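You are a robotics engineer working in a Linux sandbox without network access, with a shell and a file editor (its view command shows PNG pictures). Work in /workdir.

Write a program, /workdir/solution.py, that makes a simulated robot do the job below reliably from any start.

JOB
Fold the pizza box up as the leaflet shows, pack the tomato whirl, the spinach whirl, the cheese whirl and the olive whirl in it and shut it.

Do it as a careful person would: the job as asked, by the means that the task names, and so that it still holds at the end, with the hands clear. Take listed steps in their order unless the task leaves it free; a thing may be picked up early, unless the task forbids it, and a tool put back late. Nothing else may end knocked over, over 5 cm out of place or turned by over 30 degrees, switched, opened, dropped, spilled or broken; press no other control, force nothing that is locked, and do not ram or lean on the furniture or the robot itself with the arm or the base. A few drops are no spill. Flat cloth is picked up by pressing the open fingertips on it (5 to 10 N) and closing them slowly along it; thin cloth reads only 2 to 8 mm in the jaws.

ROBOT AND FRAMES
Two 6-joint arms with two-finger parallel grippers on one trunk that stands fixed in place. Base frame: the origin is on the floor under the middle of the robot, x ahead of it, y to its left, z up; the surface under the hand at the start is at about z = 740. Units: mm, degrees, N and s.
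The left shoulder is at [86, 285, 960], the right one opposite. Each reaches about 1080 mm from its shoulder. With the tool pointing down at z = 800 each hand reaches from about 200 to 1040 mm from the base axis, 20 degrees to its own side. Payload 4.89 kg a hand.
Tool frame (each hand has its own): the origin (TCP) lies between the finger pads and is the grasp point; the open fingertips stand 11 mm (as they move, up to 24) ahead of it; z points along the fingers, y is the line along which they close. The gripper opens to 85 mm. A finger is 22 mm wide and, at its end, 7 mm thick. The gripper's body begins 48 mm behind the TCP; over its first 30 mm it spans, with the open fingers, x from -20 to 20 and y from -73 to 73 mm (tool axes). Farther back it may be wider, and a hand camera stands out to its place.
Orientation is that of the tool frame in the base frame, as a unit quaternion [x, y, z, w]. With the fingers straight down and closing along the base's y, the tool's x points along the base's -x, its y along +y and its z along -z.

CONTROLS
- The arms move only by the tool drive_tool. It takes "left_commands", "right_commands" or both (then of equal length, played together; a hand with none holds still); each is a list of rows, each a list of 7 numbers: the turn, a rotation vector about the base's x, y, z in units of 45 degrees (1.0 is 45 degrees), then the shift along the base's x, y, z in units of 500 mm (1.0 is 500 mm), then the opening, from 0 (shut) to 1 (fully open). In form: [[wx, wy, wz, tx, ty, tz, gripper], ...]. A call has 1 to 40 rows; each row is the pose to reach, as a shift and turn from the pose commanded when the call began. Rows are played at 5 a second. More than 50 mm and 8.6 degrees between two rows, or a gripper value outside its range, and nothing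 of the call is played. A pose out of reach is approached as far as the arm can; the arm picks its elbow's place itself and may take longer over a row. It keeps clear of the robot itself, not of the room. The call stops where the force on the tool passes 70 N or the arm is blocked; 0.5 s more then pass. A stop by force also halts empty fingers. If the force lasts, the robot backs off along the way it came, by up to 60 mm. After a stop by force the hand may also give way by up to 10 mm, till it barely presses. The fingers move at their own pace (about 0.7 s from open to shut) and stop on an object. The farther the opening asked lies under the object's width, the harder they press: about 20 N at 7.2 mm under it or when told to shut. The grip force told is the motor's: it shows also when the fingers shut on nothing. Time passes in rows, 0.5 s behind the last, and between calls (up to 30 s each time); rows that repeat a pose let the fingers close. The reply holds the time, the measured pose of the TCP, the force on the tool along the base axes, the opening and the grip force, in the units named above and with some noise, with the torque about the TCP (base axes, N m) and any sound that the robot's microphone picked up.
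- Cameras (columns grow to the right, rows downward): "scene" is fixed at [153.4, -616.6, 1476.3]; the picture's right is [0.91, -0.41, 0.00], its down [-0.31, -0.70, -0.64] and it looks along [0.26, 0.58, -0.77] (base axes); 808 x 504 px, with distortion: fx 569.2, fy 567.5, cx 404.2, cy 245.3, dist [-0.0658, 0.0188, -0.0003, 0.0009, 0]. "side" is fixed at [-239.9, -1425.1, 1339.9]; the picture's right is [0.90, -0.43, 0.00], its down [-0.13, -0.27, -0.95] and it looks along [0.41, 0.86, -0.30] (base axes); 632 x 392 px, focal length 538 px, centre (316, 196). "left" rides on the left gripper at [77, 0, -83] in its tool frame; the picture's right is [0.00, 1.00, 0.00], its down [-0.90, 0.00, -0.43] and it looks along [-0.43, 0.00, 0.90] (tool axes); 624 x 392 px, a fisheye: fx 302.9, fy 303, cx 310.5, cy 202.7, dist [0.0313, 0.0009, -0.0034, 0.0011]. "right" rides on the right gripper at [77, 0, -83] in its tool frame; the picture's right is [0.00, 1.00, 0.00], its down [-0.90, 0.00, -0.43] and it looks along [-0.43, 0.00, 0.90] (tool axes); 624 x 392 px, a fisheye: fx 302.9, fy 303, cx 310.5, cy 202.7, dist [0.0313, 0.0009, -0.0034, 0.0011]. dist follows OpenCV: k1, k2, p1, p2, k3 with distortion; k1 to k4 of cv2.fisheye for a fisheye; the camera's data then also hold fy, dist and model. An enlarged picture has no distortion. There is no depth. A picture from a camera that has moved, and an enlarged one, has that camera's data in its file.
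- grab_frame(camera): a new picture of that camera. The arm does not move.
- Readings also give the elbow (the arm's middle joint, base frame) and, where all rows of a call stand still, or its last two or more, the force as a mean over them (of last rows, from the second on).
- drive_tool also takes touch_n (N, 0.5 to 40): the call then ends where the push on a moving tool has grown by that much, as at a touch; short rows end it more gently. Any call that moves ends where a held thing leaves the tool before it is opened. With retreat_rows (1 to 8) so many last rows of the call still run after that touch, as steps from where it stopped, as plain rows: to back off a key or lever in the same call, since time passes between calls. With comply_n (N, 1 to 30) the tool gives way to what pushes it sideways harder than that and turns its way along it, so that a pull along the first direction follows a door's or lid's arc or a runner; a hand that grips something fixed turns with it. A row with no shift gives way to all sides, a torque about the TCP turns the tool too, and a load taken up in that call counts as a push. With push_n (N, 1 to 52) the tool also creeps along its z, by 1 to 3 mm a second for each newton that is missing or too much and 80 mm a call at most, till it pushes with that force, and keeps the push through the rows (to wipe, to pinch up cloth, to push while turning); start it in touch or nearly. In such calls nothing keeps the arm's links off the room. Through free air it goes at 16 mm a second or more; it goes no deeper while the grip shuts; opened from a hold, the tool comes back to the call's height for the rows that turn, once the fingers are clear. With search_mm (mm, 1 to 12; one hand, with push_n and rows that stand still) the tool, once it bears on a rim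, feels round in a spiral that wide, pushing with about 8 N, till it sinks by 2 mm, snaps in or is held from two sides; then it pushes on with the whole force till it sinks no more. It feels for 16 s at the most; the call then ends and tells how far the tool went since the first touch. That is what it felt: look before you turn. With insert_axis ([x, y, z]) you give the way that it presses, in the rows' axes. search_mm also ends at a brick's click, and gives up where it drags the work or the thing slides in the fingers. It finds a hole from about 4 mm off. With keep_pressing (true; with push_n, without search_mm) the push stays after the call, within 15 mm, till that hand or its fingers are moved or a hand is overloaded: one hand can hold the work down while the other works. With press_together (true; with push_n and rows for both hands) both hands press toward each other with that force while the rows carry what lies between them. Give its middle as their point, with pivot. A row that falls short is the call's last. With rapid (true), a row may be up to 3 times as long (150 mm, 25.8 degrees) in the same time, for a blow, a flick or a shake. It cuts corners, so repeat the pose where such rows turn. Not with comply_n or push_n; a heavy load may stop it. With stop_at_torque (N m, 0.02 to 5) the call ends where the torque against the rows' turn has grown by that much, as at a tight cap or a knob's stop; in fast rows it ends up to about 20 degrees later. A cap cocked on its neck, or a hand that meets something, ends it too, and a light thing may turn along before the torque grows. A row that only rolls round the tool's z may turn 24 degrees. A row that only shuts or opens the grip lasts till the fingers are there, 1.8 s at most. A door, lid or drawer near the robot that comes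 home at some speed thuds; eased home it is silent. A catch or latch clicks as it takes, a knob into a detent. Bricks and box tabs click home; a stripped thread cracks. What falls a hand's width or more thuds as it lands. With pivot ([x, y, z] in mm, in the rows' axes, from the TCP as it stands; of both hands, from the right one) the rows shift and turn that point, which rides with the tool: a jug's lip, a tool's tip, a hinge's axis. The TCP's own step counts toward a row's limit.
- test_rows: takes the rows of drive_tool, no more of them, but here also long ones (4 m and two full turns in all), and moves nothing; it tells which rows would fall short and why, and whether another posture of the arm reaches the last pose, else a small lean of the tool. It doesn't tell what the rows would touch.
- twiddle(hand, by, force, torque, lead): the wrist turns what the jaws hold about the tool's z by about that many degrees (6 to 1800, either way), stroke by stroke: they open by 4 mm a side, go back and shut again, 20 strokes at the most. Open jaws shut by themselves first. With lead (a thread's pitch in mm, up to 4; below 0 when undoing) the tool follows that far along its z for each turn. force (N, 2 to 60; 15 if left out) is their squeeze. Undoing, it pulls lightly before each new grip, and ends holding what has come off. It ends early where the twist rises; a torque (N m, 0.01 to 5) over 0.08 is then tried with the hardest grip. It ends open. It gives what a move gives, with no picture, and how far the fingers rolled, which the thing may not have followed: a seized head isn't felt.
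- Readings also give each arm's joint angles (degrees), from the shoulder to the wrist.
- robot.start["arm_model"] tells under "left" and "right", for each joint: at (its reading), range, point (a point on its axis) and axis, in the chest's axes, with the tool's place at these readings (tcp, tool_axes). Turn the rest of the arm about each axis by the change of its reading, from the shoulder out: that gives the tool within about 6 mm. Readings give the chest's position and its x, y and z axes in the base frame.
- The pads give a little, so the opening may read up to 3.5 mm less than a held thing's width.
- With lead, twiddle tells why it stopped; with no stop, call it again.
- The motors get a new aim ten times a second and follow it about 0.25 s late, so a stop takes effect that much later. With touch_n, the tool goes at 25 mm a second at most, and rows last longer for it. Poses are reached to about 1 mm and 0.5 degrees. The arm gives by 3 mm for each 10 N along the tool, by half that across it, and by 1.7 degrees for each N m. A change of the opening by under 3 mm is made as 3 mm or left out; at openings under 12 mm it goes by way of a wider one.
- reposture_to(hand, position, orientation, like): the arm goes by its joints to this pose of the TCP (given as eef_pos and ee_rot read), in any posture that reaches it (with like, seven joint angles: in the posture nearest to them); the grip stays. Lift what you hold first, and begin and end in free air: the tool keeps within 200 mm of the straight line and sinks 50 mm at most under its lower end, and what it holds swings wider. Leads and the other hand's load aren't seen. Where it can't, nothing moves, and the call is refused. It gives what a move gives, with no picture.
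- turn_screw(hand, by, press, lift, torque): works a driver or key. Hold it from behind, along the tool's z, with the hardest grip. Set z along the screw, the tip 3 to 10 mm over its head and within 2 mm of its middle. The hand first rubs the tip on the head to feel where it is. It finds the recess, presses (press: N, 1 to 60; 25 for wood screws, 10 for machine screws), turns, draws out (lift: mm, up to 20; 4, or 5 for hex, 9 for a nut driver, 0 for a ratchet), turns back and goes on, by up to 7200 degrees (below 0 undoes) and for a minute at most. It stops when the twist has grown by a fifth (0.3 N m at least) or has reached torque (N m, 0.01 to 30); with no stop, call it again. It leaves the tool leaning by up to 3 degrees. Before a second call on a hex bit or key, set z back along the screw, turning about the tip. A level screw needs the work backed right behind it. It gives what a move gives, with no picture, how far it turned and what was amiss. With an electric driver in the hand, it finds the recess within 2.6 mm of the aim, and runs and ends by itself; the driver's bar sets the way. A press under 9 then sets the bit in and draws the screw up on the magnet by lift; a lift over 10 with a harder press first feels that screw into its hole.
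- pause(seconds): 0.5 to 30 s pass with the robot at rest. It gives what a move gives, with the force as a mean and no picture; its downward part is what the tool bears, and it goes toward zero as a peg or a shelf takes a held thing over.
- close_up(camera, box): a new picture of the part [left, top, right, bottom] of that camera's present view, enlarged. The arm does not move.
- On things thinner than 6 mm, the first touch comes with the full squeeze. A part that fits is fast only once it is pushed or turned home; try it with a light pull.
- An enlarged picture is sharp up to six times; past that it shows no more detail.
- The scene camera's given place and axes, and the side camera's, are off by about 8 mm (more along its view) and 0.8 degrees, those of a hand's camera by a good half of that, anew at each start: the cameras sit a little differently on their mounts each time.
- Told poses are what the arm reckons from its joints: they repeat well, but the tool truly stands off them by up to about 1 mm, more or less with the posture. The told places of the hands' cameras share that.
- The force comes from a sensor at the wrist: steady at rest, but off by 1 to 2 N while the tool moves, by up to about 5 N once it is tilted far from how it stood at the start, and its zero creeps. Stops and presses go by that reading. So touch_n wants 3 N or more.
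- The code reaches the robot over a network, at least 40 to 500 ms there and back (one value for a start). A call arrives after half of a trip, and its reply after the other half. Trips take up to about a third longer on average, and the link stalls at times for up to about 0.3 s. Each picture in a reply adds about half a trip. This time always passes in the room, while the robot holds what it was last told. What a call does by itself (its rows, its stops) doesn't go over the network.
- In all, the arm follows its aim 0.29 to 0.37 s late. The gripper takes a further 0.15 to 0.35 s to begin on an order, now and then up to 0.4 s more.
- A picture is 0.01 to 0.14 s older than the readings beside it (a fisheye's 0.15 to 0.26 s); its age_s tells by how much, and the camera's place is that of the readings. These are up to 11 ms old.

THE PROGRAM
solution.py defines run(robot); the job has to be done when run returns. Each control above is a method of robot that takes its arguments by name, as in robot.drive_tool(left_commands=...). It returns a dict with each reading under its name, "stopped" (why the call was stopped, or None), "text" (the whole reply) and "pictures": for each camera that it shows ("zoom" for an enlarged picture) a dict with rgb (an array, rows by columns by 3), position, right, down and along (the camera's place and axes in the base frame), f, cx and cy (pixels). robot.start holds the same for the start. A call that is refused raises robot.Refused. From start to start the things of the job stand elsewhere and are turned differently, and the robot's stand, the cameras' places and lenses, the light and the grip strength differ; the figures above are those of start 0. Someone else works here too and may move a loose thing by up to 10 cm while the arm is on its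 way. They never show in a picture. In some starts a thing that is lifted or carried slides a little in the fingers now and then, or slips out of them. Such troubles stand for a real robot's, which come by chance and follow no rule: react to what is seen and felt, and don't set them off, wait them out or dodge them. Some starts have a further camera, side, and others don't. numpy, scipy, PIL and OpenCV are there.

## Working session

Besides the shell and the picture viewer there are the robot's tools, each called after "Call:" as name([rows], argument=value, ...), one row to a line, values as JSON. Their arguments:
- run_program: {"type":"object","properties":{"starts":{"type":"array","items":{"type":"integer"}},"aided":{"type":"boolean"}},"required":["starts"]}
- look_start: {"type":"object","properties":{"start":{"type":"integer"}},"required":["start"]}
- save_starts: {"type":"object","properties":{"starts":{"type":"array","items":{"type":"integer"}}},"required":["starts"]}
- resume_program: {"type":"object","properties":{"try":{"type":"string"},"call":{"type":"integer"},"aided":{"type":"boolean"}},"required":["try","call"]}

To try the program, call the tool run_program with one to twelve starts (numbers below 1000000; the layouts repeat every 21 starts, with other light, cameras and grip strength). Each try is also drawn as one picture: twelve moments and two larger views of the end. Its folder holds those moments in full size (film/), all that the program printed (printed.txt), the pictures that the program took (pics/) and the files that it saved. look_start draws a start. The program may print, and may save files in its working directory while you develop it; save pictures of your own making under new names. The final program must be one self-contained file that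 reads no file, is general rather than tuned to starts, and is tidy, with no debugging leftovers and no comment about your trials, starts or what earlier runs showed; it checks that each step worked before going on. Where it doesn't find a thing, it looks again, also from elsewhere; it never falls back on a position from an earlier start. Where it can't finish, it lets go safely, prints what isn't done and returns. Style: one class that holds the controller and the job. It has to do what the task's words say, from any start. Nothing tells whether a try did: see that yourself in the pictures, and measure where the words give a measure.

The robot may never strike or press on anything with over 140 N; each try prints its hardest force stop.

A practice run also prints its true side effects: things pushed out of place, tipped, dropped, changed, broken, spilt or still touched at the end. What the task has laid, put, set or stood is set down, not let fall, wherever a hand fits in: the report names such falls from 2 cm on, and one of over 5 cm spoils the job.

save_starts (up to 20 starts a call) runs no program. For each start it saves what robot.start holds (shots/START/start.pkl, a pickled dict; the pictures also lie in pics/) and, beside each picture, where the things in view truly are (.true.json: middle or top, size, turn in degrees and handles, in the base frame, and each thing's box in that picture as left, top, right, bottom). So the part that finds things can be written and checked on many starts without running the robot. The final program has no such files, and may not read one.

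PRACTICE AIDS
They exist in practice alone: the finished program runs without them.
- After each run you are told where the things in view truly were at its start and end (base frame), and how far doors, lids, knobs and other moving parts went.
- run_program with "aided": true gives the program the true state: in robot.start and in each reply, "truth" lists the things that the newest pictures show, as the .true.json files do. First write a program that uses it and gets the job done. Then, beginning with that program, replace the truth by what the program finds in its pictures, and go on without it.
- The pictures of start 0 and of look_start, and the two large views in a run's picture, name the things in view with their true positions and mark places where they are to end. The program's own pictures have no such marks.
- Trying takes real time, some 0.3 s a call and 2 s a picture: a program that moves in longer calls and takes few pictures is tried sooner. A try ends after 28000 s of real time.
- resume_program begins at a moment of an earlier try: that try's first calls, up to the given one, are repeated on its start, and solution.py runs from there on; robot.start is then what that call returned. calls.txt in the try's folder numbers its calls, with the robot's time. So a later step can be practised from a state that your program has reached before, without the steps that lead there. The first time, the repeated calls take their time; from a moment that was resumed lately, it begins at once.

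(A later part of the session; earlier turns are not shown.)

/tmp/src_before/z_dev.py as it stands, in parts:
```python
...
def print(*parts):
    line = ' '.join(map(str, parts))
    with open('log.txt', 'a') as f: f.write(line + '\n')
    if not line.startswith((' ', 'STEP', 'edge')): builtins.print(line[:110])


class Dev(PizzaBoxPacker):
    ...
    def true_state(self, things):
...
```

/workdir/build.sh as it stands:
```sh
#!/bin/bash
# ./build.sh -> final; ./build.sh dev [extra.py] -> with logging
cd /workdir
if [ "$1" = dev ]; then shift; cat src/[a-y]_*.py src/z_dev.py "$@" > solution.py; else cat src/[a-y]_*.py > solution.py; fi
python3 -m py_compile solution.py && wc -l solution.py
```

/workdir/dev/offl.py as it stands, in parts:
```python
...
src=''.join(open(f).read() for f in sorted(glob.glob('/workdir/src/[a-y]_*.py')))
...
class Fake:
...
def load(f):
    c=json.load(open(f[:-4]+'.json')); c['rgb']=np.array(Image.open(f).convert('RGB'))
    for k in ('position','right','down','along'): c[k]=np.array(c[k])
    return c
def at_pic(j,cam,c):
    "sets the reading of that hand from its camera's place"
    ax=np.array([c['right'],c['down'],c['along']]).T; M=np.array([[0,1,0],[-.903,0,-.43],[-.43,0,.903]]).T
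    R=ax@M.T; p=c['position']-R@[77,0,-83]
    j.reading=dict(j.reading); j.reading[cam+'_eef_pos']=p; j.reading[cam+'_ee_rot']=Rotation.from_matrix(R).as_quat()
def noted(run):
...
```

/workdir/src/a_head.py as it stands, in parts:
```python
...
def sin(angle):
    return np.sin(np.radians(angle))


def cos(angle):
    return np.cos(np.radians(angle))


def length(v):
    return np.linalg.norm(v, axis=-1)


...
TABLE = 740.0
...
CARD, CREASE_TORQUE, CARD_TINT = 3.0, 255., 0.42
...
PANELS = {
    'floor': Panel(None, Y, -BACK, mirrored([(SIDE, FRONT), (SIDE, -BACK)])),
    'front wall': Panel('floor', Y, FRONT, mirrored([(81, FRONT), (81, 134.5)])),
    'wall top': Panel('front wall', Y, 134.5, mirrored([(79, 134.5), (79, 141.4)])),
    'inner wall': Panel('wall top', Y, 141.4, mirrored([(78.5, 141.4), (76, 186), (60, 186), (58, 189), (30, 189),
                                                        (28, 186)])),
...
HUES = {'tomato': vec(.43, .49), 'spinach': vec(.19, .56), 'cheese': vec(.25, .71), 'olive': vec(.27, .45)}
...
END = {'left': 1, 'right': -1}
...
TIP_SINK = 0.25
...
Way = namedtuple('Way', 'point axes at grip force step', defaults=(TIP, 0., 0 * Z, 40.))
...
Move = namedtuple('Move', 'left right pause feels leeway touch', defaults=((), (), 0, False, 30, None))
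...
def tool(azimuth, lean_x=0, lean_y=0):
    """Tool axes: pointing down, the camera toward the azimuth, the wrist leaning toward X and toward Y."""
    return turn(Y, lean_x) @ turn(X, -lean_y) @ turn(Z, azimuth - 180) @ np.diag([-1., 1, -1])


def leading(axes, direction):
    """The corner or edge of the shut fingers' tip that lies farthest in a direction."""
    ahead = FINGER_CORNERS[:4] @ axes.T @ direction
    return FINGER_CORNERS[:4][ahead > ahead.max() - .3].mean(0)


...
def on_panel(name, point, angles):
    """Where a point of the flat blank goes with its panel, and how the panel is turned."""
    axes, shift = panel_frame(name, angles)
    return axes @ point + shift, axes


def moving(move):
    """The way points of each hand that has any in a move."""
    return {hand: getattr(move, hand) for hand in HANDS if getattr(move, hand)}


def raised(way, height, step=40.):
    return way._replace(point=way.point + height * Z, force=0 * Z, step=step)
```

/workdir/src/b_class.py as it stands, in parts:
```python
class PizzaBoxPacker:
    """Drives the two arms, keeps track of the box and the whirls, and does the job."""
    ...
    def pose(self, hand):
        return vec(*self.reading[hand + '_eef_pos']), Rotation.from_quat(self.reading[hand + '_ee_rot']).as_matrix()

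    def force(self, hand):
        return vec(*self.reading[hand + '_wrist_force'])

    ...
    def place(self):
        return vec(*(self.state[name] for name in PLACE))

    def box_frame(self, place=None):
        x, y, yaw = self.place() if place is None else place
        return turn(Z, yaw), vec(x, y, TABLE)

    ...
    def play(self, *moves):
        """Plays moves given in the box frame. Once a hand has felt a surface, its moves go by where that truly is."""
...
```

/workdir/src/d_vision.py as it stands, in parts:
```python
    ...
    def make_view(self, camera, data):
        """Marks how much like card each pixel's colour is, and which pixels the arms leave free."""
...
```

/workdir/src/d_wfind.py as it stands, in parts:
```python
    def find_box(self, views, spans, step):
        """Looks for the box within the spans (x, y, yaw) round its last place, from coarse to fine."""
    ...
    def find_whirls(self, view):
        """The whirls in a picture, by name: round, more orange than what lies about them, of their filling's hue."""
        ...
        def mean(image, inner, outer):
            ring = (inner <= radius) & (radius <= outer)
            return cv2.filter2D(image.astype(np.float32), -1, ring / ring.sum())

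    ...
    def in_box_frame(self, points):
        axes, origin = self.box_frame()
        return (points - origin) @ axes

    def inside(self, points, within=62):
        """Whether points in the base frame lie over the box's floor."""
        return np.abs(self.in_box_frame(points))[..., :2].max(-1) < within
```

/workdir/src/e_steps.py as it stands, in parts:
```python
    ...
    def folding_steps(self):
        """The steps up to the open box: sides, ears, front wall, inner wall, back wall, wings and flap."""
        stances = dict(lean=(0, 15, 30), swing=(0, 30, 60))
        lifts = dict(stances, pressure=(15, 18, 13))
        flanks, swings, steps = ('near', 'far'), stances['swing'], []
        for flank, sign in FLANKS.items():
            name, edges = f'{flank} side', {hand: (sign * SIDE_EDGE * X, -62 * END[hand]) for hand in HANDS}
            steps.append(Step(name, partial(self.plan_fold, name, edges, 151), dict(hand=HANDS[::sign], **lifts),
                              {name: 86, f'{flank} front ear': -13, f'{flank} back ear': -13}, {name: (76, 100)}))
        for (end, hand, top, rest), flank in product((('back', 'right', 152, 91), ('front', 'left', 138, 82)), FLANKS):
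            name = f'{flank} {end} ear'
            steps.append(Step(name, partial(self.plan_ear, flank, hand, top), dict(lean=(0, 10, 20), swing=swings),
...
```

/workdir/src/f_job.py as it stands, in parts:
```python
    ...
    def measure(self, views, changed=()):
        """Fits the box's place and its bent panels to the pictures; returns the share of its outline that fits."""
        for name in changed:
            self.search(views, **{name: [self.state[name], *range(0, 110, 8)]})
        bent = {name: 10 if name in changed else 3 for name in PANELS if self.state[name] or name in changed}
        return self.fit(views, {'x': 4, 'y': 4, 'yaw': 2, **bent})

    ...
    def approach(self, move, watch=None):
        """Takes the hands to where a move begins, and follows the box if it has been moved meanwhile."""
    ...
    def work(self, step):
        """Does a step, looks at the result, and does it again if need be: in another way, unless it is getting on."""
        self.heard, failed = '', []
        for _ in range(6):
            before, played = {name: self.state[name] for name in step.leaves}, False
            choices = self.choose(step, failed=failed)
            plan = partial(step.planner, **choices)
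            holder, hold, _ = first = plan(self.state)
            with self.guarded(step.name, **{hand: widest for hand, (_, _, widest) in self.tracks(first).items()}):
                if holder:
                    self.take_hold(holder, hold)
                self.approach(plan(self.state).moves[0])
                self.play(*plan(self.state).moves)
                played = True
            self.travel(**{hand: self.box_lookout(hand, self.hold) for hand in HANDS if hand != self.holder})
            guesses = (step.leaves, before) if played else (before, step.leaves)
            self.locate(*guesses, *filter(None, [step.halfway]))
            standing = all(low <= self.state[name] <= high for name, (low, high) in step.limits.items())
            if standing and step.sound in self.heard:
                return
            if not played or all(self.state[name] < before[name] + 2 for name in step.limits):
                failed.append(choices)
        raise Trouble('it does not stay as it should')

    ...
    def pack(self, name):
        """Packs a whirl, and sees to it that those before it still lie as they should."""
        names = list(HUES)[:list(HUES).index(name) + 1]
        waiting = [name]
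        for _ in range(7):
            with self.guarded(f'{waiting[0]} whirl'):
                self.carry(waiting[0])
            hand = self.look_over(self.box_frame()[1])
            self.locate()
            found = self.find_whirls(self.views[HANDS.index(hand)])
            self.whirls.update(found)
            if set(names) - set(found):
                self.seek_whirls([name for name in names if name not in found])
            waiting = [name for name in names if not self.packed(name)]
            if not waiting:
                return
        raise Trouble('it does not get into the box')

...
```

```bash
cd /workdir; for s in 423 428 637 16; do echo $s; grep -nE 'STEP|fit#' runs/073_start$s/log.txt | grep -A3 -E 'STEP (far side|near side|near wing|far wing)' | cut -c1-75 | head -24 | tr '\n' '|' | sed -E 's/ \[[^|]*\|/|/g'; echo; done
cat > dev/k19.py <<'EOF'
def lift_trial(job, name, hand, lean=0, pressure=15, pace=5, top=28, dz=0, stops=(), label=''):
    panel = PANELS[name]
    edge = job.steps[name].planner.args[1][hand][0]
    axes = tool(90 * END[hand], 0, lean * END[hand])
    at = leading(axes, -panel.outward - Z)
    bending = CREASE_TORQUE / (edge @ panel.outward - panel.crease)

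    def push(angle=0, out=0, squeeze=0, bend=0, step=40):
        point, turned = on_panel(name, edge + out * panel.outward + (dz - TIP_SINK) * Z, {name: angle})
        return Way(point, axes, at, force=turned @ (squeeze * panel.outward - bend * bending * Z), step=step)
    beside = raised(push(out=8), .8, 8)
    meet = [raised(beside, 12), beside, raised(push(out=2), .6, 4), push(step=2), push(squeeze=pressure, step=2.5)]
    on_card = raised(push(out=-62), CARD + TIP_SINK - dz, 3)._replace(force=5 * Z)
    up = lambda a: push(a, 0, pressure, min(1, a / 22))
    M = lambda *w, **k: Move(**{hand: list(w)}, **k)
    marks = [0, *stops, top]
    lifts = [M(*map(up, np.arange(b, a, -pace)[::-1])) for a, b in zip(marks, marks[1:])]
    moves = [M(raised(on_card, 15), raised(on_card, 8), on_card, feels=True), M(raised(on_card, 10), *meet, feels=True), *lifts,
             M(up(20), push(12, 0, pressure * .7, .3), push(5, 0, pressure * .3), push(5, 8), raised(push(0, 8), 20))]
    job.rec = []
    try:
        job.play(*moves)
    except Trouble as t:
        print(' TROUBLE', t)
    r = job.rec
    o = panel.outward
    out = [' T %s %s l%d p%d pace%.1f dz%.1f' % (label, name, lean, pressure, pace, dz), 'card %.1f F%.1f' % (r[0][0][2], r[0][1][2]),
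           '| in %.1f z %.1f N %.1f Fz %.1f' % (r[1][0] @ -o, r[1][0][2], r[1][1] @ o, r[1][1][2])]
    for q in r[2:-1]:
        a = q[2].get(name, -9); rad = cos(a) * o + sin(a) * Z; tan = -sin(a) * o + cos(a) * Z
        p = q[3] - (panel.crease * o + CARD / 2 * Z)
        out.append('| a%.0f R%.1f T%.1f r%.1f h%.1f' % (a, q[1] @ rad, -q[1] @ tan, p @ rad, p @ tan + 1.5))
    print(*out, '| rest %.1f' % r[-1][2].get(name, -9))


_go = Dev.go
def go(self, move):
    _go(self, move)
    axes, origin = self.box_frame()
    for hand in moving(move):
        way = getattr(move, hand)[-1]; p, R = self.pose(hand)
        self.rec.append(((p + R @ way.at - way.point) @ axes, self.force(hand) @ axes, self.true_state(self.truth), (p + R @ way.at - origin) @ axes))
Dev.go, Dev.verbose, Dev.rec = go, False, []


def go_on(job):
    name, hand, lean = CASE
    step = job.steps[name]
    job.approach(step.planner(job.state, hand=hand, lean=lean, swing=0, pressure=15).moves[0])
    T = partial(lift_trial, job, name, hand, lean)
    T(); T(stops=(5, 10, 15, 20, 24)); T(); T(pace=2.5); T(); T(pressure=18); T(pressure=21); T(dz=-.8); T(); T(pace=10); T(pressure=12, pace=2.5); T(pressure=12)
EOF
```

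```text
423
12:STEP far side #27 hand=left lean=0 swing=0 pressure=15 t74|13: fit#30 0.97|17: fit#35 0.91|22: fit#44 0.93|23:STEP far side #44 hand=right lean=15 swing=30 pressure=18 t115|24: fit#47 0.98|28: fit#52 0.97|33: fit#61 0.97|34:STEP near side #61 hand=right lean=0 swing=0 pressure=15 t160|35: fit#64 0.96|39: fit#69 0.94|44: fit#78 0.92|45:STEP far wing #78 hand=right lean=0 swing=0 pressure=15 t203|46: fit#81 0.94|50: fit#86 0.94|55: fit#95 0.93|56:STEP near wing #95 hand=right lean=0 swing=0 pressure=15 t245|61: fit#104 0.93|62:STEP flap #104 hand=right lean=0 swing=0 pressure=15 t274|67: fit#113 0.94|
428
8:STEP far side #19 hand=left lean=0 swing=0 pressure=15 t53|9: fit#22 0.94|13: fit#27 0.90|18: fit#36 0.90|--|20:STEP near side #36 hand=right lean=0 swing=0 pressure=15 t91|21: fit#39 0.94|25: fit#44 0.87|30: fit#53 0.88|--|32:STEP near side #53 hand=left lean=15 swing=30 pressure=18 t132|33: fit#56 0.96|37: fit#61 0.87|42: fit#70 0.88|--|44:STEP far wing #70 hand=right lean=0 swing=0 pressure=15 t173|45: fit#73 0.90|49: fit#78 0.85|54: fit#87 0.83|--|56:STEP far wing #87 hand=right lean=15 swing=30 pressure=18 t212|57: fit#90 0.93|61: fit#95 0.86|66: fit#104 0.86|
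637
14:STEP far side #31 hand=right lean=0 swing=0 pressure=15 t76|15: fit#34 0.97|19: fit#39 0.95|24: fit#48 0.93|25:STEP near side #48 hand=right lean=0 swing=0 pressure=15 t114|30: fit#57 0.91|31:STEP far wing #57 hand=right lean=0 swing=30 pressure=15 t142|32: fit#60 0.88|36: fit#65 0.90|41: fit#74 0.88|--|43:STEP near wing #74 hand=left lean=30 swing=0 pressure=15 t181|44: fit#77 0.91|48: fit#82 0.85|53: fit#91 0.84|--|55:STEP near wing #91 hand=left lean=15 swing=30 pressure=18 t221|56: fit#94 0.88|60: fit#99 0.83|65: fit#108 0.82|--|67:STEP near wing #108 hand=left lean=30 swing=60 pressure=13 t260|68: fit#111 0.87|72: fit#116 0.84|
16
8:STEP far side #19 hand=left lean=15 swing=0 pressure=15 t58|9: fit#22 0.93|13: fit#27 0.87|18: fit#36 0.89|--|20:STEP far side #36 hand=right lean=30 swing=30 pressure=18 t96|21: fit#39 0.98|25: fit#44 0.96|30: fit#53 0.96|31:STEP near side #53 hand=right lean=0 swing=0 pressure=15 t138|32: fit#56 0.97|36: fit#61 0.95|40: fit#68 0.96|41:STEP near side #68 hand=left lean=15 swing=30 pressure=18 t164|42: fit#71 0.97|46: fit#76 0.94|51: fit#85 0.88|--|53:STEP near side #85 hand=left lean=15 swing=30 pressure=18 t205|58: fit#94 0.83|59: fit#94 0.83|60:STEP far wing #94 hand=right lean=0 swing=0 pressure=15 t233|61: fit#97 0.97|65: fit#102 0.91|
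```

```bash
cd /workdir && (echo "CASE = 'far side', 'left', 0"; cat dev/k19.py) > /tmp/k.py && ./res.sh /tmp/k.py 073_start423:35
```

```text
1544 solution.py
```

Call:
resume_program(try="073_start423", call=35, aided=true)

```text
start 423: the program ran to its end; ended at 212 s after 54 calls; force stops 0; side effects: pizza box is still touched; picture: runs/074_start423/film.png
truly, at the start (base frame, mm): pizza box middle [777.0, -61.0, 741.0], turned 178.0 degrees; tomato whirl middle [718.0, 378.0, 761.0], turned 106.0 degrees; pizza box inside top [777.0, -63.0, 743.0], turned 178.0 degrees; spinach whirl middle [742.0, 295.0, 761.0], turned 176.0 degrees; cheese whirl middle [805.0, 403.0, 761.0], turned -114.0 degrees; olive whirl middle [829.0, 321.0, 761.0], turned -44.0 degrees; pizza box right side middle [672.0, -58.0, 741.0], turned to 0.0 degrees (shut 90.0, open 0.0); pizza box right back ear middle [669.0, -168.0, 741.0], turned to 0.0 degrees (shut 90.0, open 0.0); pizza box right front ear middle [675.0, 54.0, 741.0], turned to -0.0 degrees (shut 90.0, open 0.0); pizza box right lid wing middle [676.0, -278.0, 741.0], turned to 0.0 degrees (shut 90.0, open 0.0); pizza box back wall middle [774.0, -172.0, 741.0], turned to -0.0 degrees (shut 90.0, open 0.0); pizza box front wall middle [781.0, 50.0, 741.0], turned to -0.0 degrees (shut 90.0, open 0.0); pizza box wall top middle [781.0, 77.0, 741.0], turned to -0.0 degrees (shut 90.0, open 0.0); cooling board middle [773.0, 349.0, 745.0], turned 106.0 degrees; pizza box lid middle [771.0, -277.0, 741.0], turned to 0.0 degrees (shut 90.0, open 0.0); pizza box inner wall middle [782.0, 104.0, 741.0], turned to 0.0 degrees (shut 90.0, open 0.0)
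truly, at the end (base frame, mm): pizza box middle [655.0, -59.0, 741.0], turned -177.0 degrees; tomato whirl middle [718.0, 378.0, 761.0], turned 106.0 degrees; pizza box inside top [655.0, -61.0, 743.0], turned -177.0 degrees; spinach whirl middle [742.0, 295.0, 761.0], turned 176.0 degrees; cheese whirl middle [805.0, 403.0, 761.0], turned -114.0 degrees; olive whirl middle [829.0, 321.0, 761.0], turned -44.0 degrees; pizza box left side middle [759.0, -55.0, 750.0], turned to 21.4 degrees (shut 90.0, open 0.0); pizza box back wall middle [660.0, -170.0, 742.0], turned to 0.6 degrees (shut 90.0, open 0.0); pizza box left back ear middle [763.0, -165.0, 750.0], turned to 0.3 degrees (shut 90.0, open 0.0); pizza box right back ear middle [554.0, -174.0, 742.0], turned to 0.5 degrees (shut 90.0, open 0.0); pizza box right side middle [549.0, -64.0, 742.0], turned to 0.3 degrees (shut 90.0, open 0.0); pizza box left front ear middle [754.0, 57.0, 750.0], turned to 0.1 degrees (shut 90.0, open 0.0); pizza box lid middle [664.0, -276.0, 742.0], turned to -0.7 degrees (shut 90.0, open 0.0); pizza box front wall middle [650.0, 51.0, 742.0], turned to 0.3 degrees (shut 90.0, open 0.0); pizza box right lid wing middle [569.0, -283.0, 742.0], turned to 0.3 degrees (shut 90.0, open 0.0); pizza box left lid wing middle [760.0, -274.0, 742.0], turned to 0.2 degrees (shut 90.0, open 0.0)
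truly, parts that move: pizza box right side turns from 90 (shut) to 0 (open) degrees: 0 at the start, 0 to 0.3 on the way, 0.3 at the end; pizza box right back ear turns from 90 (shut) to 0 (open) degrees: 0 at the start, 0 to 0.5 on the way, 0.5 at the end; pizza box right front ear turns from 90 (shut) to 0 (open) degrees: -0 at the start, -0 to 0.1 on the way, 0.1 at the end; pizza box right lid wing turns from 90 (shut) to 0 (open) degrees: 0 at the start, 0 to 0.3 on the way, 0.3 at the end; pizza box back wall turns from 90 (shut) to 0 (open) degrees: -0 at the start, -0.3 to 0.6 on the way, 0.6 at the end; pizza box front wall turns from 90 (shut) to 0 (open) degrees: -0 at the start, -0 to 0.3 on the way, 0.3 at the end; pizza box wall top turns from 90 (shut) to 0 (open) degrees: -0 at the start, -0 to 0.6 on the way, 0.5 at the end; pizza box lid turns from 90 (shut) to 0 (open) degrees: 0 at the start, -0.7 to 0.3 on the way, -0.7 at the end
```

```bash
cd /workdir && grep -E '^ T|TROUBLE' runs/074*/log.txt; (echo "CASE = 'near wing', 'left', 30"; cat dev/k19.py) > /tmp/k.py && ./res.sh /tmp/k.py 073_start637:82
```

```text
 T  far side l0 p15 pace5.0 dz0.0 card 0.3 F4.7 | in 0.9 z 0.6 N 14.6 Fz 1.3 | a28 R14.7 T5.5 r46.5 h0.5 | rest 6.6
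 T  far side l0 p15 pace5.0 dz0.0 card 0.1 F6.8 | in -4.2 z 4.3 N 27.3 Fz 5.2 | a12 R15.1 T1.5 r51.5 h-5.7 | a16 R13.5 T2.3 r51.0 h-5.7 | a20 R11.4 T3.2 r50.3 h-6.0 | a25 R10.0 T5.1 r49.8 h-6.2 | a29 R9.0 T5.4 r49.3 h-6.4 | a33 R7.8 T5.6 r48.6 h-6.3 | rest 12.7
 T  far side l0 p15 pace5.0 dz0.0 card 0.3 F5.3 | in -4.3 z 4.2 N 25.3 Fz 4.7 | a38 R5.9 T5.3 r47.1 h-10.7 | rest 15.7
 T  far side l0 p15 pace2.5 dz0.0 card 0.1 F5.8 | in -3.8 z 4.9 N 24.5 Fz 5.2 | a39 R7.0 T5.5 r46.8 h-10.7 | rest 17.3
 T  far side l0 p15 pace5.0 dz0.0 card -0.0 F4.9 | in -3.9 z 5.4 N 23.4 Fz 5.8 | a38 R5.3 T5.3 r46.6 h-10.8 | rest 18.0
 T  far side l0 p18 pace5.0 dz0.0 card 0.2 F5.6 | in -3.5 z 5.6 N 26.9 Fz 7.1 | a40 R8.8 T5.5 r46.2 h-11.3 | rest 18.9
 T  far side l0 p21 pace5.0 dz0.0 card 0.4 F5.0 | in -2.9 z 6.5 N 30.2 Fz 8.6 | a42 R12.3 T5.2 r45.4 h-11.6 | rest 20.0
 T  far side l0 p15 pace5.0 dz-0.8 card 0.4 F4.3 | in -3.2 z 5.3 N 22.3 Fz 5.6 | a41 R3.0 T4.8 r44.5 h-12.9 | rest 20.5
 T  far side l0 p15 pace5.0 dz0.0 card 0.1 F5.6 | in -2.7 z 4.8 N 19.7 Fz 5.3 | a41 R4.8 T4.2 r44.1 h-12.2 | rest 20.8
 T  far side l0 p15 pace10.0 dz0.0 card 0.3 F4.5 | in -2.6 z 4.6 N 19.8 Fz 5.0 | a42 R4.4 T5.3 r43.8 h-12.6 | rest 21.1
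 T  far side l0 p12 pace2.5 dz0.0 card -0.0 F3.8 | in -2.6 z 3.9 N 16.8 Fz 5.0 | a42 R1.2 T4.0 r43.8 h-13.0 | rest 21.3
 T  far side l0 p12 pace5.0 dz0.0 card 0.2 F5.0 | in -2.3 z 3.8 N 16.1 Fz 5.3 | a42 R0.5 T4.7 r43.8 h-12.7 | rest 21.4
1544 solution.py
```

Call:
resume_program(try="073_start637", call=82, aided=true)

```text
start 637: the program ran to its end; ended at 311 s after 54 calls; force stops 0; side effects: pizza box lid is still touched; picture: runs/075_start637/film.png
truly, at the start (base frame, mm): pizza box middle [703.0, -395.0, 741.0], turned 155.0 degrees; tomato whirl middle [935.0, -159.0, 761.0], turned -77.0 degrees; pizza box inside top [702.0, -396.0, 743.0], turned 155.0 degrees; spinach whirl middle [915.0, -75.0, 761.0], turned -7.0 degrees; cheese whirl middle [847.0, -180.0, 761.0], turned 63.0 degrees; olive whirl middle [827.0, -96.0, 761.0], turned 133.0 degrees; pizza box right back ear middle [560.0, -449.0, 741.0], turned to 0.0 degrees (shut 90.0, open 0.0); pizza box right side middle [607.0, -349.0, 741.0], turned to 0.0 degrees (shut 90.0, open 0.0); pizza box back wall middle [655.0, -495.0, 741.0], turned to -0.0 degrees (shut 90.0, open 0.0); pizza box right lid wing middle [522.0, -552.0, 741.0], turned to 0.0 degrees (shut 90.0, open 0.0); pizza box lid middle [610.0, -590.0, 741.0], turned to 0.0 degrees (shut 90.0, open 0.0); pizza box right front ear middle [655.0, -248.0, 741.0], turned to -0.0 degrees (shut 90.0, open 0.0); pizza box left back ear middle [751.0, -539.0, 741.0], turned to 0.0 degrees (shut 90.0, open 0.0); pizza box left side middle [798.0, -440.0, 741.0], turned to 0.0 degrees (shut 90.0, open 0.0); pizza box front wall middle [750.0, -294.0, 741.0], turned to -0.0 degrees (shut 90.0, open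 0.0); pizza box left lid wing middle [695.0, -634.0, 741.0], turned to 0.0 degrees (shut 90.0, open 0.0)
truly, at the end (base frame, mm): pizza box middle [585.0, -294.0, 742.0], turned 147.0 degrees; tomato whirl middle [935.0, -159.0, 761.0], turned -77.0 degrees; pizza box inside top [584.0, -295.0, 743.0], turned 147.0 degrees; spinach whirl middle [915.0, -75.0, 761.0], turned -7.0 degrees; cheese whirl middle [847.0, -180.0, 761.0], turned 63.0 degrees; olive whirl middle [827.0, -96.0, 761.0], turned 133.0 degrees; pizza box lid flap middle [411.0, -559.0, 741.0], turned to 0.5 degrees (shut 90.0, open 0.0); pizza box right lid wing middle [385.0, -425.0, 746.0], turned to 13.2 degrees (shut 90.0, open 0.0); pizza box lid middle [466.0, -474.0, 741.0], turned to -0.0 degrees (shut 90.0, open 0.0); pizza box left lid wing middle [538.0, -525.0, 756.0], turned to 54.3 degrees (shut 90.0, open 0.0); pizza box right back ear middle [450.0, -336.0, 765.0], turned to -13.2 degrees (shut 90.0, open 0.0); pizza box back wall middle [524.0, -386.0, 741.0], turned to -0.1 degrees (shut 90.0, open 0.0); pizza box left back ear middle [599.0, -434.0, 765.0], turned to -11.6 degrees (shut 90.0, open 0.0); pizza box right side middle [515.0, -248.0, 766.0], turned to 86.0 degrees (shut 90.0, open 0.0); pizza box left side middle [655.0, -339.0, 766.0], turned to 85.2 degrees (shut 90.0, open 0.0); pizza box right front ear middle [571.0, -151.0, 765.0], turned to -13.2 degrees (shut 90.0, open 0.0)
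truly, parts that move: pizza box right back ear turns from 90 (shut) to 0 (open) degrees: 0 at the start, -29.7 to 0 on the way, -13.2 at the end; pizza box right side turns from 90 (shut) to 0 (open) degrees: 0 at the start, 0 to 147.2 on the way, 86 at the end; pizza box back wall turns from 90 (shut) to 0 (open) degrees: -0 at the start, -0.3 to 0.1 on the way, -0.1 at the end; pizza box right lid wing turns from 90 (shut) to 0 (open) degrees: 0 at the start, 0 to 38.4 on the way, 13.2 at the end; pizza box lid turns from 90 (shut) to 0 (open) degrees: 0 at the start, -0.1 to 0.3 on the way, -0 at the end; pizza box right front ear turns from 90 (shut) to 0 (open) degrees: -0 at the start, -29.8 to 0.2 on the way, -13.2 at the end; pizza box left back ear turns from 90 (shut) to 0 (open) degrees: 0 at the start, -27.6 to 0 on the way, -11.6 at the end; pizza box left side turns from 90 (shut) to 0 (open) degrees: 0 at the start, 0 to 146.1 on the way, 85.2 at the end
```

```bash
cd /workdir && grep -E '^ T|TROUBLE' runs/075*/log.txt
```

```text
 T  near wing l30 p15 pace5.0 dz0.0 card -0.3 F7.2 | in 2.0 z 0.8 N 12.1 Fz 3.2 | a1 R-0.0 T0.4 r27.8 h18.4 | rest 0.9
 T  near wing l30 p15 pace5.0 dz0.0 card -0.3 F6.0 | in 2.0 z 1.2 N 11.7 Fz 0.1 | a5 R14.6 T1.7 r37.2 h-0.3 | a9 R14.9 T2.9 r36.8 h-0.1 | a14 R12.7 T5.1 r36.0 h0.1 | a19 R11.0 T5.4 r35.9 h0.6 | a22 R11.6 T5.7 r35.9 h0.6 | a6 R0.6 T-0.5 r28.6 h17.0 | rest 5.0
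 T  near wing l30 p15 pace5.0 dz0.0 card -0.3 F6.9 | in 2.0 z 1.3 N 11.5 Fz 1.3 | a32 R10.9 T5.7 r35.4 h-1.8 | rest 11.2
 T  near wing l30 p15 pace2.5 dz0.0 card -0.2 F5.9 | in -2.6 z 2.3 N 25.3 Fz 6.3 | a11 R0.7 T-0.2 r34.4 h12.9 | rest 10.8
 T  near wing l30 p15 pace5.0 dz0.0 card -0.5 F5.4 | in -2.1 z 1.2 N 24.8 Fz 5.7 | a11 R1.2 T0.1 r34.3 h12.5 | rest 11.0
 T  near wing l30 p18 pace5.0 dz0.0 card -0.2 F5.9 | in -1.8 z 2.3 N 26.4 Fz 7.5 | a12 R0.6 T0.0 r33.3 h11.7 | rest 9.9
 T  near wing l30 p21 pace5.0 dz0.0 card -0.2 F6.2 | in -0.8 z 2.8 N 28.0 Fz 7.0 | a38 R10.4 T5.0 r35.7 h-5.8 | rest 15.9
 T  near wing l30 p15 pace5.0 dz-0.8 card -0.2 F5.9 | in -1.6 z 1.8 N 22.1 Fz 5.9 | a15 R1.2 T-0.1 r35.0 h9.6 | rest 12.4
 T  near wing l30 p15 pace5.0 dz0.0 card -0.4 F7.3 | in -1.1 z 1.7 N 22.6 Fz 5.6 | a14 R0.9 T0.1 r33.7 h10.4 | rest 11.0
 T  near wing l30 p15 pace10.0 dz0.0 card -0.2 F6.5 | in -1.4 z 1.6 N 22.8 Fz 5.1 | a15 R1.0 T0.0 r33.7 h10.1 | rest 13.4
 T  near wing l30 p12 pace2.5 dz0.0 card -0.3 F6.3 | in -1.6 z 1.2 N 17.0 Fz 4.3 | a15 R0.0 T-0.1 r35.3 h10.6 | rest 12.7
 T  near wing l30 p12 pace5.0 dz0.0 card -0.2 F6.4 | in -1.6 z 1.0 N 17.9 Fz 4.5 | a15 R1.9 T0.2 r35.2 h10.2 | rest 13.2
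```

```bash
cd /workdir && sed -i 's/pressure=(15, 18, 13)/pressure=(18, 15, 13)/' src/e_steps.py && sed -i 's/        for _ in range(6):\n            before/XX/' src/f_job.py && python3 - <<'EOF'
s=open('/workdir/src/f_job.py').read()
a="        for _ in range(6):\n            before"
assert s.count(a)==1
open('/workdir/src/f_job.py','w').write(s.replace(a,"        for _ in range(7):\n            before"))
EOF
ls runs/066_start643/pics | tail -40 | tr '\n' ' '; cat runs/066_start643/printed.txt; cat dev/mont.py; ls dev
```

```text
314_left.json 314_left.png 315_right.json 315_right.png 321_left.json 321_left.png 322_right.json 322_right.png 326_left.json 326_left.png 337_left.json 337_left.png 338_right.json 338_right.png 344_left.json 344_left.png 345_right.json 345_right.png 349_left.json 349_left.png 371_left.json 371_left.png 372_right.json 372_right.png 374_left.json 374_left.png 377_left.json 377_left.png 379_left.json 379_left.png 381_left.json 381_left.png 383_left.json 383_left.png 385_left.json 385_left.png 387_left.json 387_left.png 389_left.json 389_left.png far wing: the right hand does not feel what it should
cheese whirl: it does not stay in the fingers
cheese whirl: not to be seen: cheese whirl
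Not done: cheese whirl, olive whirl, wings in, lid shut.
import sys,glob
from PIL import Image, ImageDraw
def mont(fs,out,cols=2,w=800):
    ims=[Image.open(f).convert('RGB') for f in fs]
    h=max(int(im.size[1]*w/im.size[0]) for im in ims)
    rows=(len(ims)+cols-1)//cols
    W=Image.new('RGB',(cols*w,rows*h))
    for i,(im,f) in enumerate(zip(ims,fs)):
        im=im.resize((w,int(im.size[1]*w/im.size[0])),Image.LANCZOS)
        ImageDraw.Draw(im).text((3,3),f.split('/')[-1],fill=(255,255,0))
        W.paste(im,((i%cols)*w,(i//cols)*h))
    W.save(out)
if __name__=='__main__':
    cols,w=int(sys.argv[1]),int(sys.argv[2]); mont(sys.argv[3:],'/workdir/m.png',cols,w)
b1.py
e1.py
e2.py
e3.py
e4.py
e5.py
e6.py
f1.py
f2.py
f3.py
g1.py
g2.py
g3.py
g4.py
g5.py
g6.py
h1.py
h2.py
h3.py
h4.py
h5.py
k1.py
k10.py
k11.py
k12.py
k13.py
k14.py
k15.py
k16.py
k17.py
k18.py
k19.py
k2.py
k3.py
k4.py
k5.py
k6.py
k7.py
k8.py
k9.py
lib0.py
lib1.py
lib2.py
mont.py
off.py
offl.py
p1.py
sec.sh
steps.sh
t1.py
t10.py
t11.py
t12.py
t13.py
t14.py
t15.py
t16.py
t17.py
t18.py
t19.py
t2.py
t20.py
t21.py
t22.py
t23.py
t24.py
t25.py
t26.py
t27.py
t28.py
t29.py
t3.py
t30.py
t31.py
t4.py
t5.py
t6.py
t7.py
t8.py
t9.py
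vtest0.py
w1.py
w2.py
```

View /workdir/runs/066_start643/pics/371_left.png

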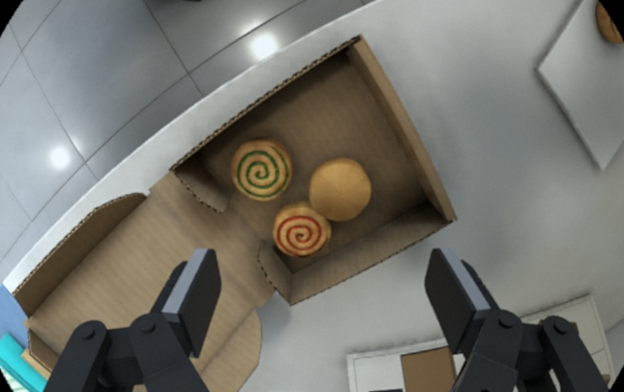

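```bash
cd /workdir && grep -l find_whirls dev/*.py; cat dev/offl.py; cat dev/t26.py | head -60; cat dev/t31.py | head -40
```

```text
dev/t19.py
dev/t20.py
dev/t24.py
dev/t25.py
dev/w1.py
dev/w2.py
import json,glob,sys,pickle,time,os
from PIL import Image
src=''.join(open(f).read() for f in sorted(glob.glob('/workdir/src/[a-y]_*.py')))
exec(compile(src,'src','exec'))
np.set_printoptions(precision=1,suppress=True,linewidth=200)
class Fake:
    def __init__(s,start): s.start=start
def shot(s):
    st=pickle.load(open(f'/workdir/shots/{s}/start.pkl','rb')); return PizzaBoxPacker(Fake(st)),st
def truth(s):
    T={}
    for f in glob.glob(f'/workdir/shots/{s}/pics/*.true.json'):
        for t in json.load(open(f))['things']: T[t['name']]=t
    return T
def overlay(j,v,scale=1):
    im=cv2.resize(v.data['rgb'],None,fx=scale,fy=scale,interpolation=cv2.INTER_CUBIC).astype(np.float32)
    im=np.clip(im*(200/np.percentile(im,95)),0,255); s=cv2.resize(v.seen,None,fx=scale,fy=scale); im[...,2]+=60*(1-s); im=np.clip(im,0,255).astype(np.uint8)
    P=j.rim_points(j.state); u=j.project(v,P)
    for p in u[1]: cv2.circle(im,tuple(np.round(((p+.5)*scale-.5)).astype(int)),0,(255,255,255),-1)
    face,idx,n,t,ok=j.find_edges(v,P,4); q=u[face,idx]; m=t-dot(q,n)
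    for p,o,mm in zip(q,ok,m): cv2.circle(im,tuple(np.round(((p+.5)*scale-.5)).astype(int)),1,(0,255,0) if o and abs(mm)<2.5 else (255,0,0),-1)
    return im
def grid(ims,cols,out='/workdir/m.png'):
    h=max(i.shape[0] for i in ims); w=max(i.shape[1] for i in ims); W=np.zeros((h*((len(ims)+cols-1)//cols),w*cols,3),np.uint8)
    for k,i in enumerate(ims): W[k//cols*h:k//cols*h+i.shape[0],k%cols*w:k%cols*w+i.shape[1]]=i
    Image.fromarray(W).save(out)
def load(f):
    c=json.load(open(f[:-4]+'.json')); c['rgb']=np.array(Image.open(f).convert('RGB'))
    for k in ('position','right','down','along'): c[k]=np.array(c[k])
    return c
def at_pic(j,cam,c):
    "sets the reading of that hand from its camera's place"
    ax=np.array([c['right'],c['down'],c['along']]).T; M=np.array([[0,1,0],[-.903,0,-.43],[-.43,0,.903]]).T
    R=ax@M.T; p=c['position']-R@[77,0,-83]
    j.reading=dict(j.reading); j.reading[cam+'_eef_pos']=p; j.reading[cam+'_ee_rot']=Rotation.from_matrix(R).as_quat()
def noted(run):
    "yields (call, job, views, truth) for each look of a run"
    notes=pickle.load(open(f'/workdir/runs/{run}/notes.pkl','rb'))
    grabs=[int(l.split()[0]) for l in open(f'/workdir/runs/{run}/calls.txt') if 'grab_frame' in l]
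    pics=[f for f in sorted(glob.glob(f'/workdir/runs/{run}/pics/*.png')) if not os.path.basename(f).startswith('000')]
    pics.sort(key=lambda f:int(os.path.basename(f).split('_')[0]))
    by=dict(zip(grabs,pics)); white=first_white(run)
    for call in sorted(notes):
        n=notes[call]; fs=[by[c] for c in (call-1,call) if c in by]
        if not fs: continue
        j=PizzaBoxPacker(Fake(n['reading'])); j.state.update(n['state']); j.white=dict(n.get('white') or white); j.whirls=dict(n['whirls']); j.table_edge=n['edge']
        j.holder,j.hold=n['holder'],n['hold'] and Way(*n['hold'])
        yield call,j,(lambda j=j,fs=fs:[j.make_view(f.split('_')[-1][:-4],load(f)) for f in fs]),n['truth']
def first_white(run):
    out={}
    for cam in (*HANDS,'scene'):
        f=f'/workdir/runs/{run}/pics/000_{cam}.png'
        if not os.path.exists(f): continue
        rgb=cv2.GaussianBlur(load(f)['rgb'].astype(np.float32),(0,0),.6)+4
        out[cam]=PizzaBoxPacker.colour_cast(rgb[rgb.max(2)>=.3*np.percentile(rgb.max(2),90)])
    return out
exec(open('/workdir/dev/offl.py').read())
for call,j,views,T in noted('059_start0'):
    if call in (188,): break
j.wall=(Y,578)
steps={s.name:s for s in j.folding_steps()}; st=steps['near wing']
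print(j.place())
for ch,r in j.ratings(st,j.state,np.array([j.place()])):
    tr=j.placed(j.tracks(st.planner(j.state,**ch)),np.array([j.place()]))
    (a,ra),(b,rb)=[j.balls(h,*tr[h]) for h in HANDS]
    d=np.linalg.norm(a[0][:,:,None]-b[0][:,None],axis=-1)-ra[:,None]-rb
    i=np.unravel_index(d.argmin(),d.shape); arm=d[:,:22,:22]; k=np.unravel_index(arm.argmin(),arm.shape)
    print(ch,r.round(1),'gap %.0f'%d.min(),[int(x) for x in i],'arm-arm %.0f'%arm.min(),[int(x) for x in k],'arm-hand %.0f %.0f'%(d[:,:22,22:].min(),d[:,22:,:22].min()),'slack',*['%.0f'%j.posture(h,*tr[h][:2]).slack.min() for h in HANDS])
    if ch==dict(hand='left',lean=0,swing=0): print('   ',d.min((1,2))[:12].round(0))
import glob, sys, collections, numpy as np
D=collections.defaultdict(list)
for f in sorted(glob.glob(f'runs/{sys.argv[1]}_*/log.txt')):
    for l in open(f):
        if l.startswith((' TROUBLE','GAVE')): print(f, l[:100].strip())
        if l.startswith(' T '):
            w=l.split(); v=list(map(float,w[3:]))
            D[v[1],v[2]].append((f[5:17],w[1],w[2],v[0],*v[3:]))
for k in sorted(D):
    R=D[k]; a=np.array([r[4:] for r in R]); bad=[r for r in R if r[9]<k[0]*.5]
    print(k,len(R),'bad',len(bad),'Fz mean %.1f max %.1f'%(a[:,4].mean(),a[:,4].max()),'zerr %.1f'%a[:,2].mean(),'xin %.1f'%a[:,1].mean(), 'N2 min %.1f'%np.sort(a[:,5])[len(bad)],'angle %.1f'%a[:,7].mean())
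    for r in bad: print('    ',*r)
```

```bash
cd /workdir && cat dev/t25.py | head -40; cat dev/w2.py | head -30; nproc
```

```text
exec(open('/workdir/dev/offl.py').read())
import re
from multiprocessing import Pool
def one(run):
    out=[]
    log=open(f'/workdir/runs/{run}/log.txt').read()
    calls={int(c) for c in re.findall(r'whirls#(\d+)',log)}
    for call,j,views,T in noted(run):
        if call not in calls: continue
        for v in views():
            hand=v.camera
            if j.reading[hand+'_opening']<70: continue
            f=j.find_whirls(v); cam=v.data['position']
            true={n:np.array(T[n+' whirl']['centre'],float) for n in HUES if n+' whirl' in T}
            for c,m in zip(*j.dbg):
                near=min(true,key=lambda n:length((true[n]-c)[:2])) if true else None
                e=length((true[near]-c)[:2]) if near else 999
                named=[n for n in f if f[n] is c]
                k=list(HUES).index(near) if near else 0
                out.append((run,call,near,named[0] if named else None,e,m[k],np.delete(m,k).min(),length((c-cam)[:2])/(cam[2]-TABLE),cam[2]-TABLE,bool(j.inside(c))))
            for n in true:
                if n not in f and length((true[n]-cam)[:2])/(cam[2]-TABLE)<.7:
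                    u=j.project(v,true[n])
                    if 50<u[0]<574 and 50<u[1]<342: out.append((run,call,n,'MISSED',0,0,0,length((true[n]-cam)[:2])/(cam[2]-TABLE),cam[2]-TABLE,bool(j.inside(true[n]))))
    return out
runs=[os.path.basename(r) for p in sys.argv[1:] for r in sorted(glob.glob(f'/workdir/runs/{p}*'))]
with Pool(6) as P: R=sum(P.map(one,runs),[])
print(len(R))
for r in R:
    if r[2]!=r[3] or r[4]>5 or r[6]-r[5]<.04: print(*[round(x,2) if isinstance(x,float) else x for x in r])
g=[r for r in R if r[2]==r[3]]
for n in HUES:
    a=np.array([r[4:7] for r in g if r[2]==n]); print(n,len(a),'err',a[:,0].mean().round(1),a[:,0].max().round(1),'own %.3f %.3f'%(a[:,1].mean(),a[:,1].max()),'other %.3f %.3f'%(a[:,2].mean(),a[:,2].min()))


def run(robot):
    job = Dev(robot); job.verbose = False
    job.survey(); job.seek_whirls(HUES)
    def tell(hand):
        r = job.reading
        return '%.1f/%.1f' % (r[hand + '_opening'], r[hand + '_grip_force'])
    def do(hand, ways, **k):
        try:
            job.go(Move(**{hand: ways}, **k)); return tell(hand)
        except Trouble as trouble:
            return 'STOP%s ' % str(trouble)[15:17].strip() + tell(hand)
    for name, order in zip(HUES, ((30, 26, 22), (22, 26, 30), (30, 22, 26), (26, 30, 22))):
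        choices = job.choose(Step(name, partial(job.plan_whirl, name), job.grip_choices(name)))
        hand = choices['hand']
        hover = job.in_base(getattr(job.plan_whirl(name, job.state, **choices).moves[0], hand)[0])
        job.travel(**{hand: hover, OTHER[hand]: job.parked(OTHER[hand])})
        job.whirls.update(job.find_whirls(*job.look([hand])))
        near, down, grip, lift, bring = job.plan_whirl(name, job.state, **choices).moves
        job.play(near)
        for g in (50, 47):
            for z in order:
                at = raised(job.in_base(getattr(down, hand)[0]), z - 22, 10)
                for rep in range(2):
                    do(hand, [at] * 4)
                    out = [do(hand, [at._replace(grip=g)] * 6)]
                    for _ in range(3):
                        job.call('pause', seconds=.5); out.append(tell(hand))
                    print('  X', name, g, z, *out, 'fz %.1f' % job.force(hand)[2])
2
```

```bash
cd /workdir && cat > dev/t32.py <<'EOF'
exec(open('/workdir/dev/offl.py').read().replace("exec(compile(src,", "src=src.replace('            if np.median(richness[distance < 16]) > .77', '            self.dbg.append((centre, contrast.max(), np.median(richness[distance < 16]), hue, np.median(length(logs - cv2.GaussianBlur(logs, (0, 0), 3))[distance < 16]), slant[distance < 16].mean()))\\n            if np.median(richness[distance < 16]) > .77')\nexec(compile(src,"))
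import re
from multiprocessing import Pool
def one(run):
    out=[]
    log=open(f'/workdir/runs/{run}/log.txt').read()
    calls={int(c) for c in re.findall(r'whirls#(\d+)',log)}
    for call,j,views,T in noted(run):
        if call not in calls: continue
        for v in views():
            if j.reading[v.camera+'_opening']<70: continue
            j.dbg=[]; j.find_whirls(v)
            true={n:np.array(T[n+' whirl']['centre'],float) for n in HUES if n+' whirl' in T}
            for c,con,rich,hue,tex,sl in j.dbg:
                near=min(true,key=lambda n:length((true[n]-c)[:2])) if true else None
                e=length((true[near]-c)[:2]) if near else 999
                out.append((run,call,near if e<12 else None,con,rich,*hue,tex,sl,bool(j.inside(c)),v.data['position'][2]-TABLE))
    return out
if __name__=='__main__':
    runs=[os.path.basename(r) for p in sys.argv[1:] for r in sorted(glob.glob(f'/workdir/runs/{p}*'))]
    with Pool(2) as P: R=sum(P.map(one,runs),[])
    pickle.dump(R,open('/tmp/cands.pkl','wb'))
    for n in HUES:
        for ins in (False,True):
            a=np.array([r[3:8] for r in R if r[2]==n and r[9]==ins]); print(n,ins,len(a),'con/rich/hue/hue/tex min',np.round(a.min(0)*100),'med',np.round(np.median(a,0)*100),'max',np.round(a.max(0)*100))
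    F=[r for r in R if r[2] is None]; print(len(F),'false')
    for r in sorted(F,key=lambda r:-r[3])[:25]: print(*[round(float(x),2) if isinstance(x,(float,np.floating)) else x for x in r])
EOF
time python3 dev/t32.py 063 065
cat > dev/t33.py <<'EOF'
exec(open('/workdir/dev/t32.py').read().split('import re')[0])
n=pickle.load(open('/workdir/runs/067_start643/notes.pkl','rb')); n=n[max(n)]
j=PizzaBoxPacker(Fake(n['reading'])); j.state.update(n['state']); j.white=dict(n['white']); j.reading['left_opening']=85
V=[]
for f in ('371_left','372_right'):
    c=load(f'/workdir/runs/066_start643/pics/{f}.png'); at_pic(j,f[4:],c)
V=[j.make_view(f[4:],load(f'/workdir/runs/066_start643/pics/{f}.png')) for f in ('371_left','372_right')]
j.find_box(V,(40,40,10),10); print(j.measure(V),j.place())
for f in ('371_left','374_left','377_left','379_left','381_left','387_left'):
    c=load(f'/workdir/runs/066_start643/pics/{f}.png'); at_pic(j,'left',c); v=j.make_view('left',c); j.dbg=[]; r=j.find_whirls(v)
    print(f,list(r))
    for c,con,rich,hue,tex,sl in j.dbg: print('    ',j.in_box_frame(c),'con %.2f rich %.2f hue %.2f %.2f tex %.3f slant %.2f'%(con,rich,*hue,tex,sl))
EOF
python3 dev/t33.py
```

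```text
tomato False 50 con/rich/hue/hue/tex min [ 77. 114.  39.  46.  27.] med [118. 131.  44.  50.  49.] max [138. 157.  49.  54.  66.]
tomato True 98 con/rich/hue/hue/tex min [ 66. 114.  39.  46.  31.] med [ 87. 125.  43.  50.  41.] max [107. 167.  58.  65.  61.]
spinach False 80 con/rich/hue/hue/tex min [42. 93. 15. 52. 17.] med [108. 129.  18.  57.  52.] max [158. 153.  23.  61.  73.]
spinach True 73 con/rich/hue/hue/tex min [ 66. 108.  16.  50.  38.] med [ 79. 120.  18.  55.  47.] max [102. 141.  21.  60.  61.]
cheese False 107 con/rich/hue/hue/tex min [ 67. 103.  23.  66.   7.] med [121. 111.  26.  73.  19.] max [143. 122.  28.  82.  32.]
cheese True 48 con/rich/hue/hue/tex min [ 76. 104.  26.  69.  13.] med [ 92. 113.  27.  75.  16.] max [111. 139.  32.  89.  23.]
olive False 123 con/rich/hue/hue/tex min [21. 93. 25. 41. 17.] med [105. 141.  28.  45.  67.] max [159. 162.  30.  50.  90.]
olive True 24 con/rich/hue/hue/tex min [ 74. 124.  25.  41.  53.] med [ 84. 137.  27.  44.  64.] max [109. 158.  31.  50.  76.]
74 false
065_start427 266 None 1.15 0.57 0.23 0.31 0.03 1.13 False 256.8
063_start14 254 None 1.14 1.01 0.27 0.55 0.19 1.18 False 257.5
065_start438 229 None 1.1 1.36 0.43 0.51 0.5 0.69 False 146.8
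065_start427 272 None 1.09 0.57 0.22 0.32 0.02 1.13 False 256.8
063_start20 288 None 1.07 1.09 0.23 0.33 0.41 1.11 False 257.7
063_start20 268 None 1.05 1.01 0.23 0.33 0.31 1.12 False 258.2
063_start20 248 None 0.99 1.23 0.25 0.38 0.48 1.1 False 257.4
063_start0 245 None 0.92 0.59 0.21 0.35 0.03 1.01 False 161.5
065_start421 245 None 0.81 1.13 0.26 0.68 0.3 0.12 False 162.1
065_start427 272 None 0.8 0.92 0.37 0.44 0.24 0.54 True 256.8
063_start13 11 None 0.78 1.32 0.3 0.48 0.54 0.09 False 258.2
065_start438 260 None 0.74 1.16 0.25 0.58 0.33 0.57 False 148.4
065_start427 297 None 0.74 0.62 0.23 0.35 0.04 1.01 False 160.3
063_start10 229 None 0.71 1.29 0.27 0.42 0.6 1.05 False 161.4
065_start428 250 None 0.71 1.28 0.2 0.6 0.45 1.02 False 139.5
063_start0 290 None 0.69 0.59 0.21 0.35 0.03 1.33 False 161.6
065_start427 266 None 0.67 0.58 0.23 0.31 0.04 1.17 False 256.8
063_start14 300 None 0.67 0.64 0.22 0.38 0.04 1.06 False 161.5
065_start427 272 None 0.66 0.6 0.24 0.32 0.05 0.76 False 256.8
063_start2 11 None 0.64 0.61 0.24 0.36 0.02 1.37 False 257.6
063_start17 296 None 0.63 0.65 0.23 0.38 0.05 1.23 False 161.7
063_start10 295 None 0.63 0.61 0.22 0.35 0.04 1.04 False 161.9
065_start435 283 None 0.63 0.63 0.22 0.36 0.04 1.22 False 161.2
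063_start6 293 None 0.62 1.04 0.31 0.52 0.19 1.18 False 257.0
065_start427 15 None 0.61 0.57 0.23 0.31 0.03 1.28 False 205.5
0.9447415329768271 [689.1  66.5   4.5]
371_left ['tomato', 'olive', 'spinach']
     [ 34.4 -41.2   0. ] con 0.83 rich 1.23 hue 0.43 0.51 tex 0.368 slant 0.56
     [20.4  9.6  0. ] con 0.81 rich 0.87 hue 0.29 0.54 tex 0.024 slant 0.42
     [-32.8 -35.9   0. ] con 0.77 rich 1.16 hue 0.18 0.57 tex 0.417 slant 0.37
     [40.  66.7  0. ] con 0.22 rich 0.58 hue 0.23 0.33 tex 0.041 slant 0.47
     [-41.3  65.6   0. ] con 0.22 rich 0.57 hue 0.23 0.32 tex 0.038 slant 0.17
374_left ['olive', 'tomato', 'spinach']
     [ 23.8 352.9   0. ] con 1.21 rich 1.02 hue 0.29 0.45 tex 0.213 slant 1.13
     [20.7 10.1  0. ] con 0.87 rich 0.86 hue 0.29 0.55 tex 0.020 slant 0.37
     [ 34.7 -40.7   0. ] con 0.84 rich 1.22 hue 0.43 0.51 tex 0.353 slant 0.55
     [-32.6 -35.4   0. ] con 0.78 rich 1.15 hue 0.18 0.56 tex 0.411 slant 0.43
     [47.5 63.6  0. ] con 0.22 rich 0.57 hue 0.22 0.31 tex 0.040 slant 0.39
     [-18.6  64.3   0. ] con 0.20 rich 0.56 hue 0.22 0.31 tex 0.027 slant 0.13
377_left ['olive']
     [ 13.  362.6   0. ] con 1.08 rich 1.32 hue 0.29 0.45 tex 0.574 slant 0.40
379_left []
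     [ 47.  -62.4   0. ] con 0.46 rich 1.01 hue 0.40 0.46 tex 0.147 slant 1.32
381_left []
387_left ['tomato', 'olive', 'spinach']
     [ 35.2 -40.6   0. ] con 0.81 rich 1.21 hue 0.43 0.51 tex 0.335 slant 0.60
     [21.2 10.2  0. ] con 0.80 rich 0.85 hue 0.29 0.54 tex 0.018 slant 0.46
     [-32.1 -35.2   0. ] con 0.74 rich 1.16 hue 0.17 0.57 tex 0.401 slant 0.39
real	0m44.654s
user	1m23.977s
sys	0m2.854s
```

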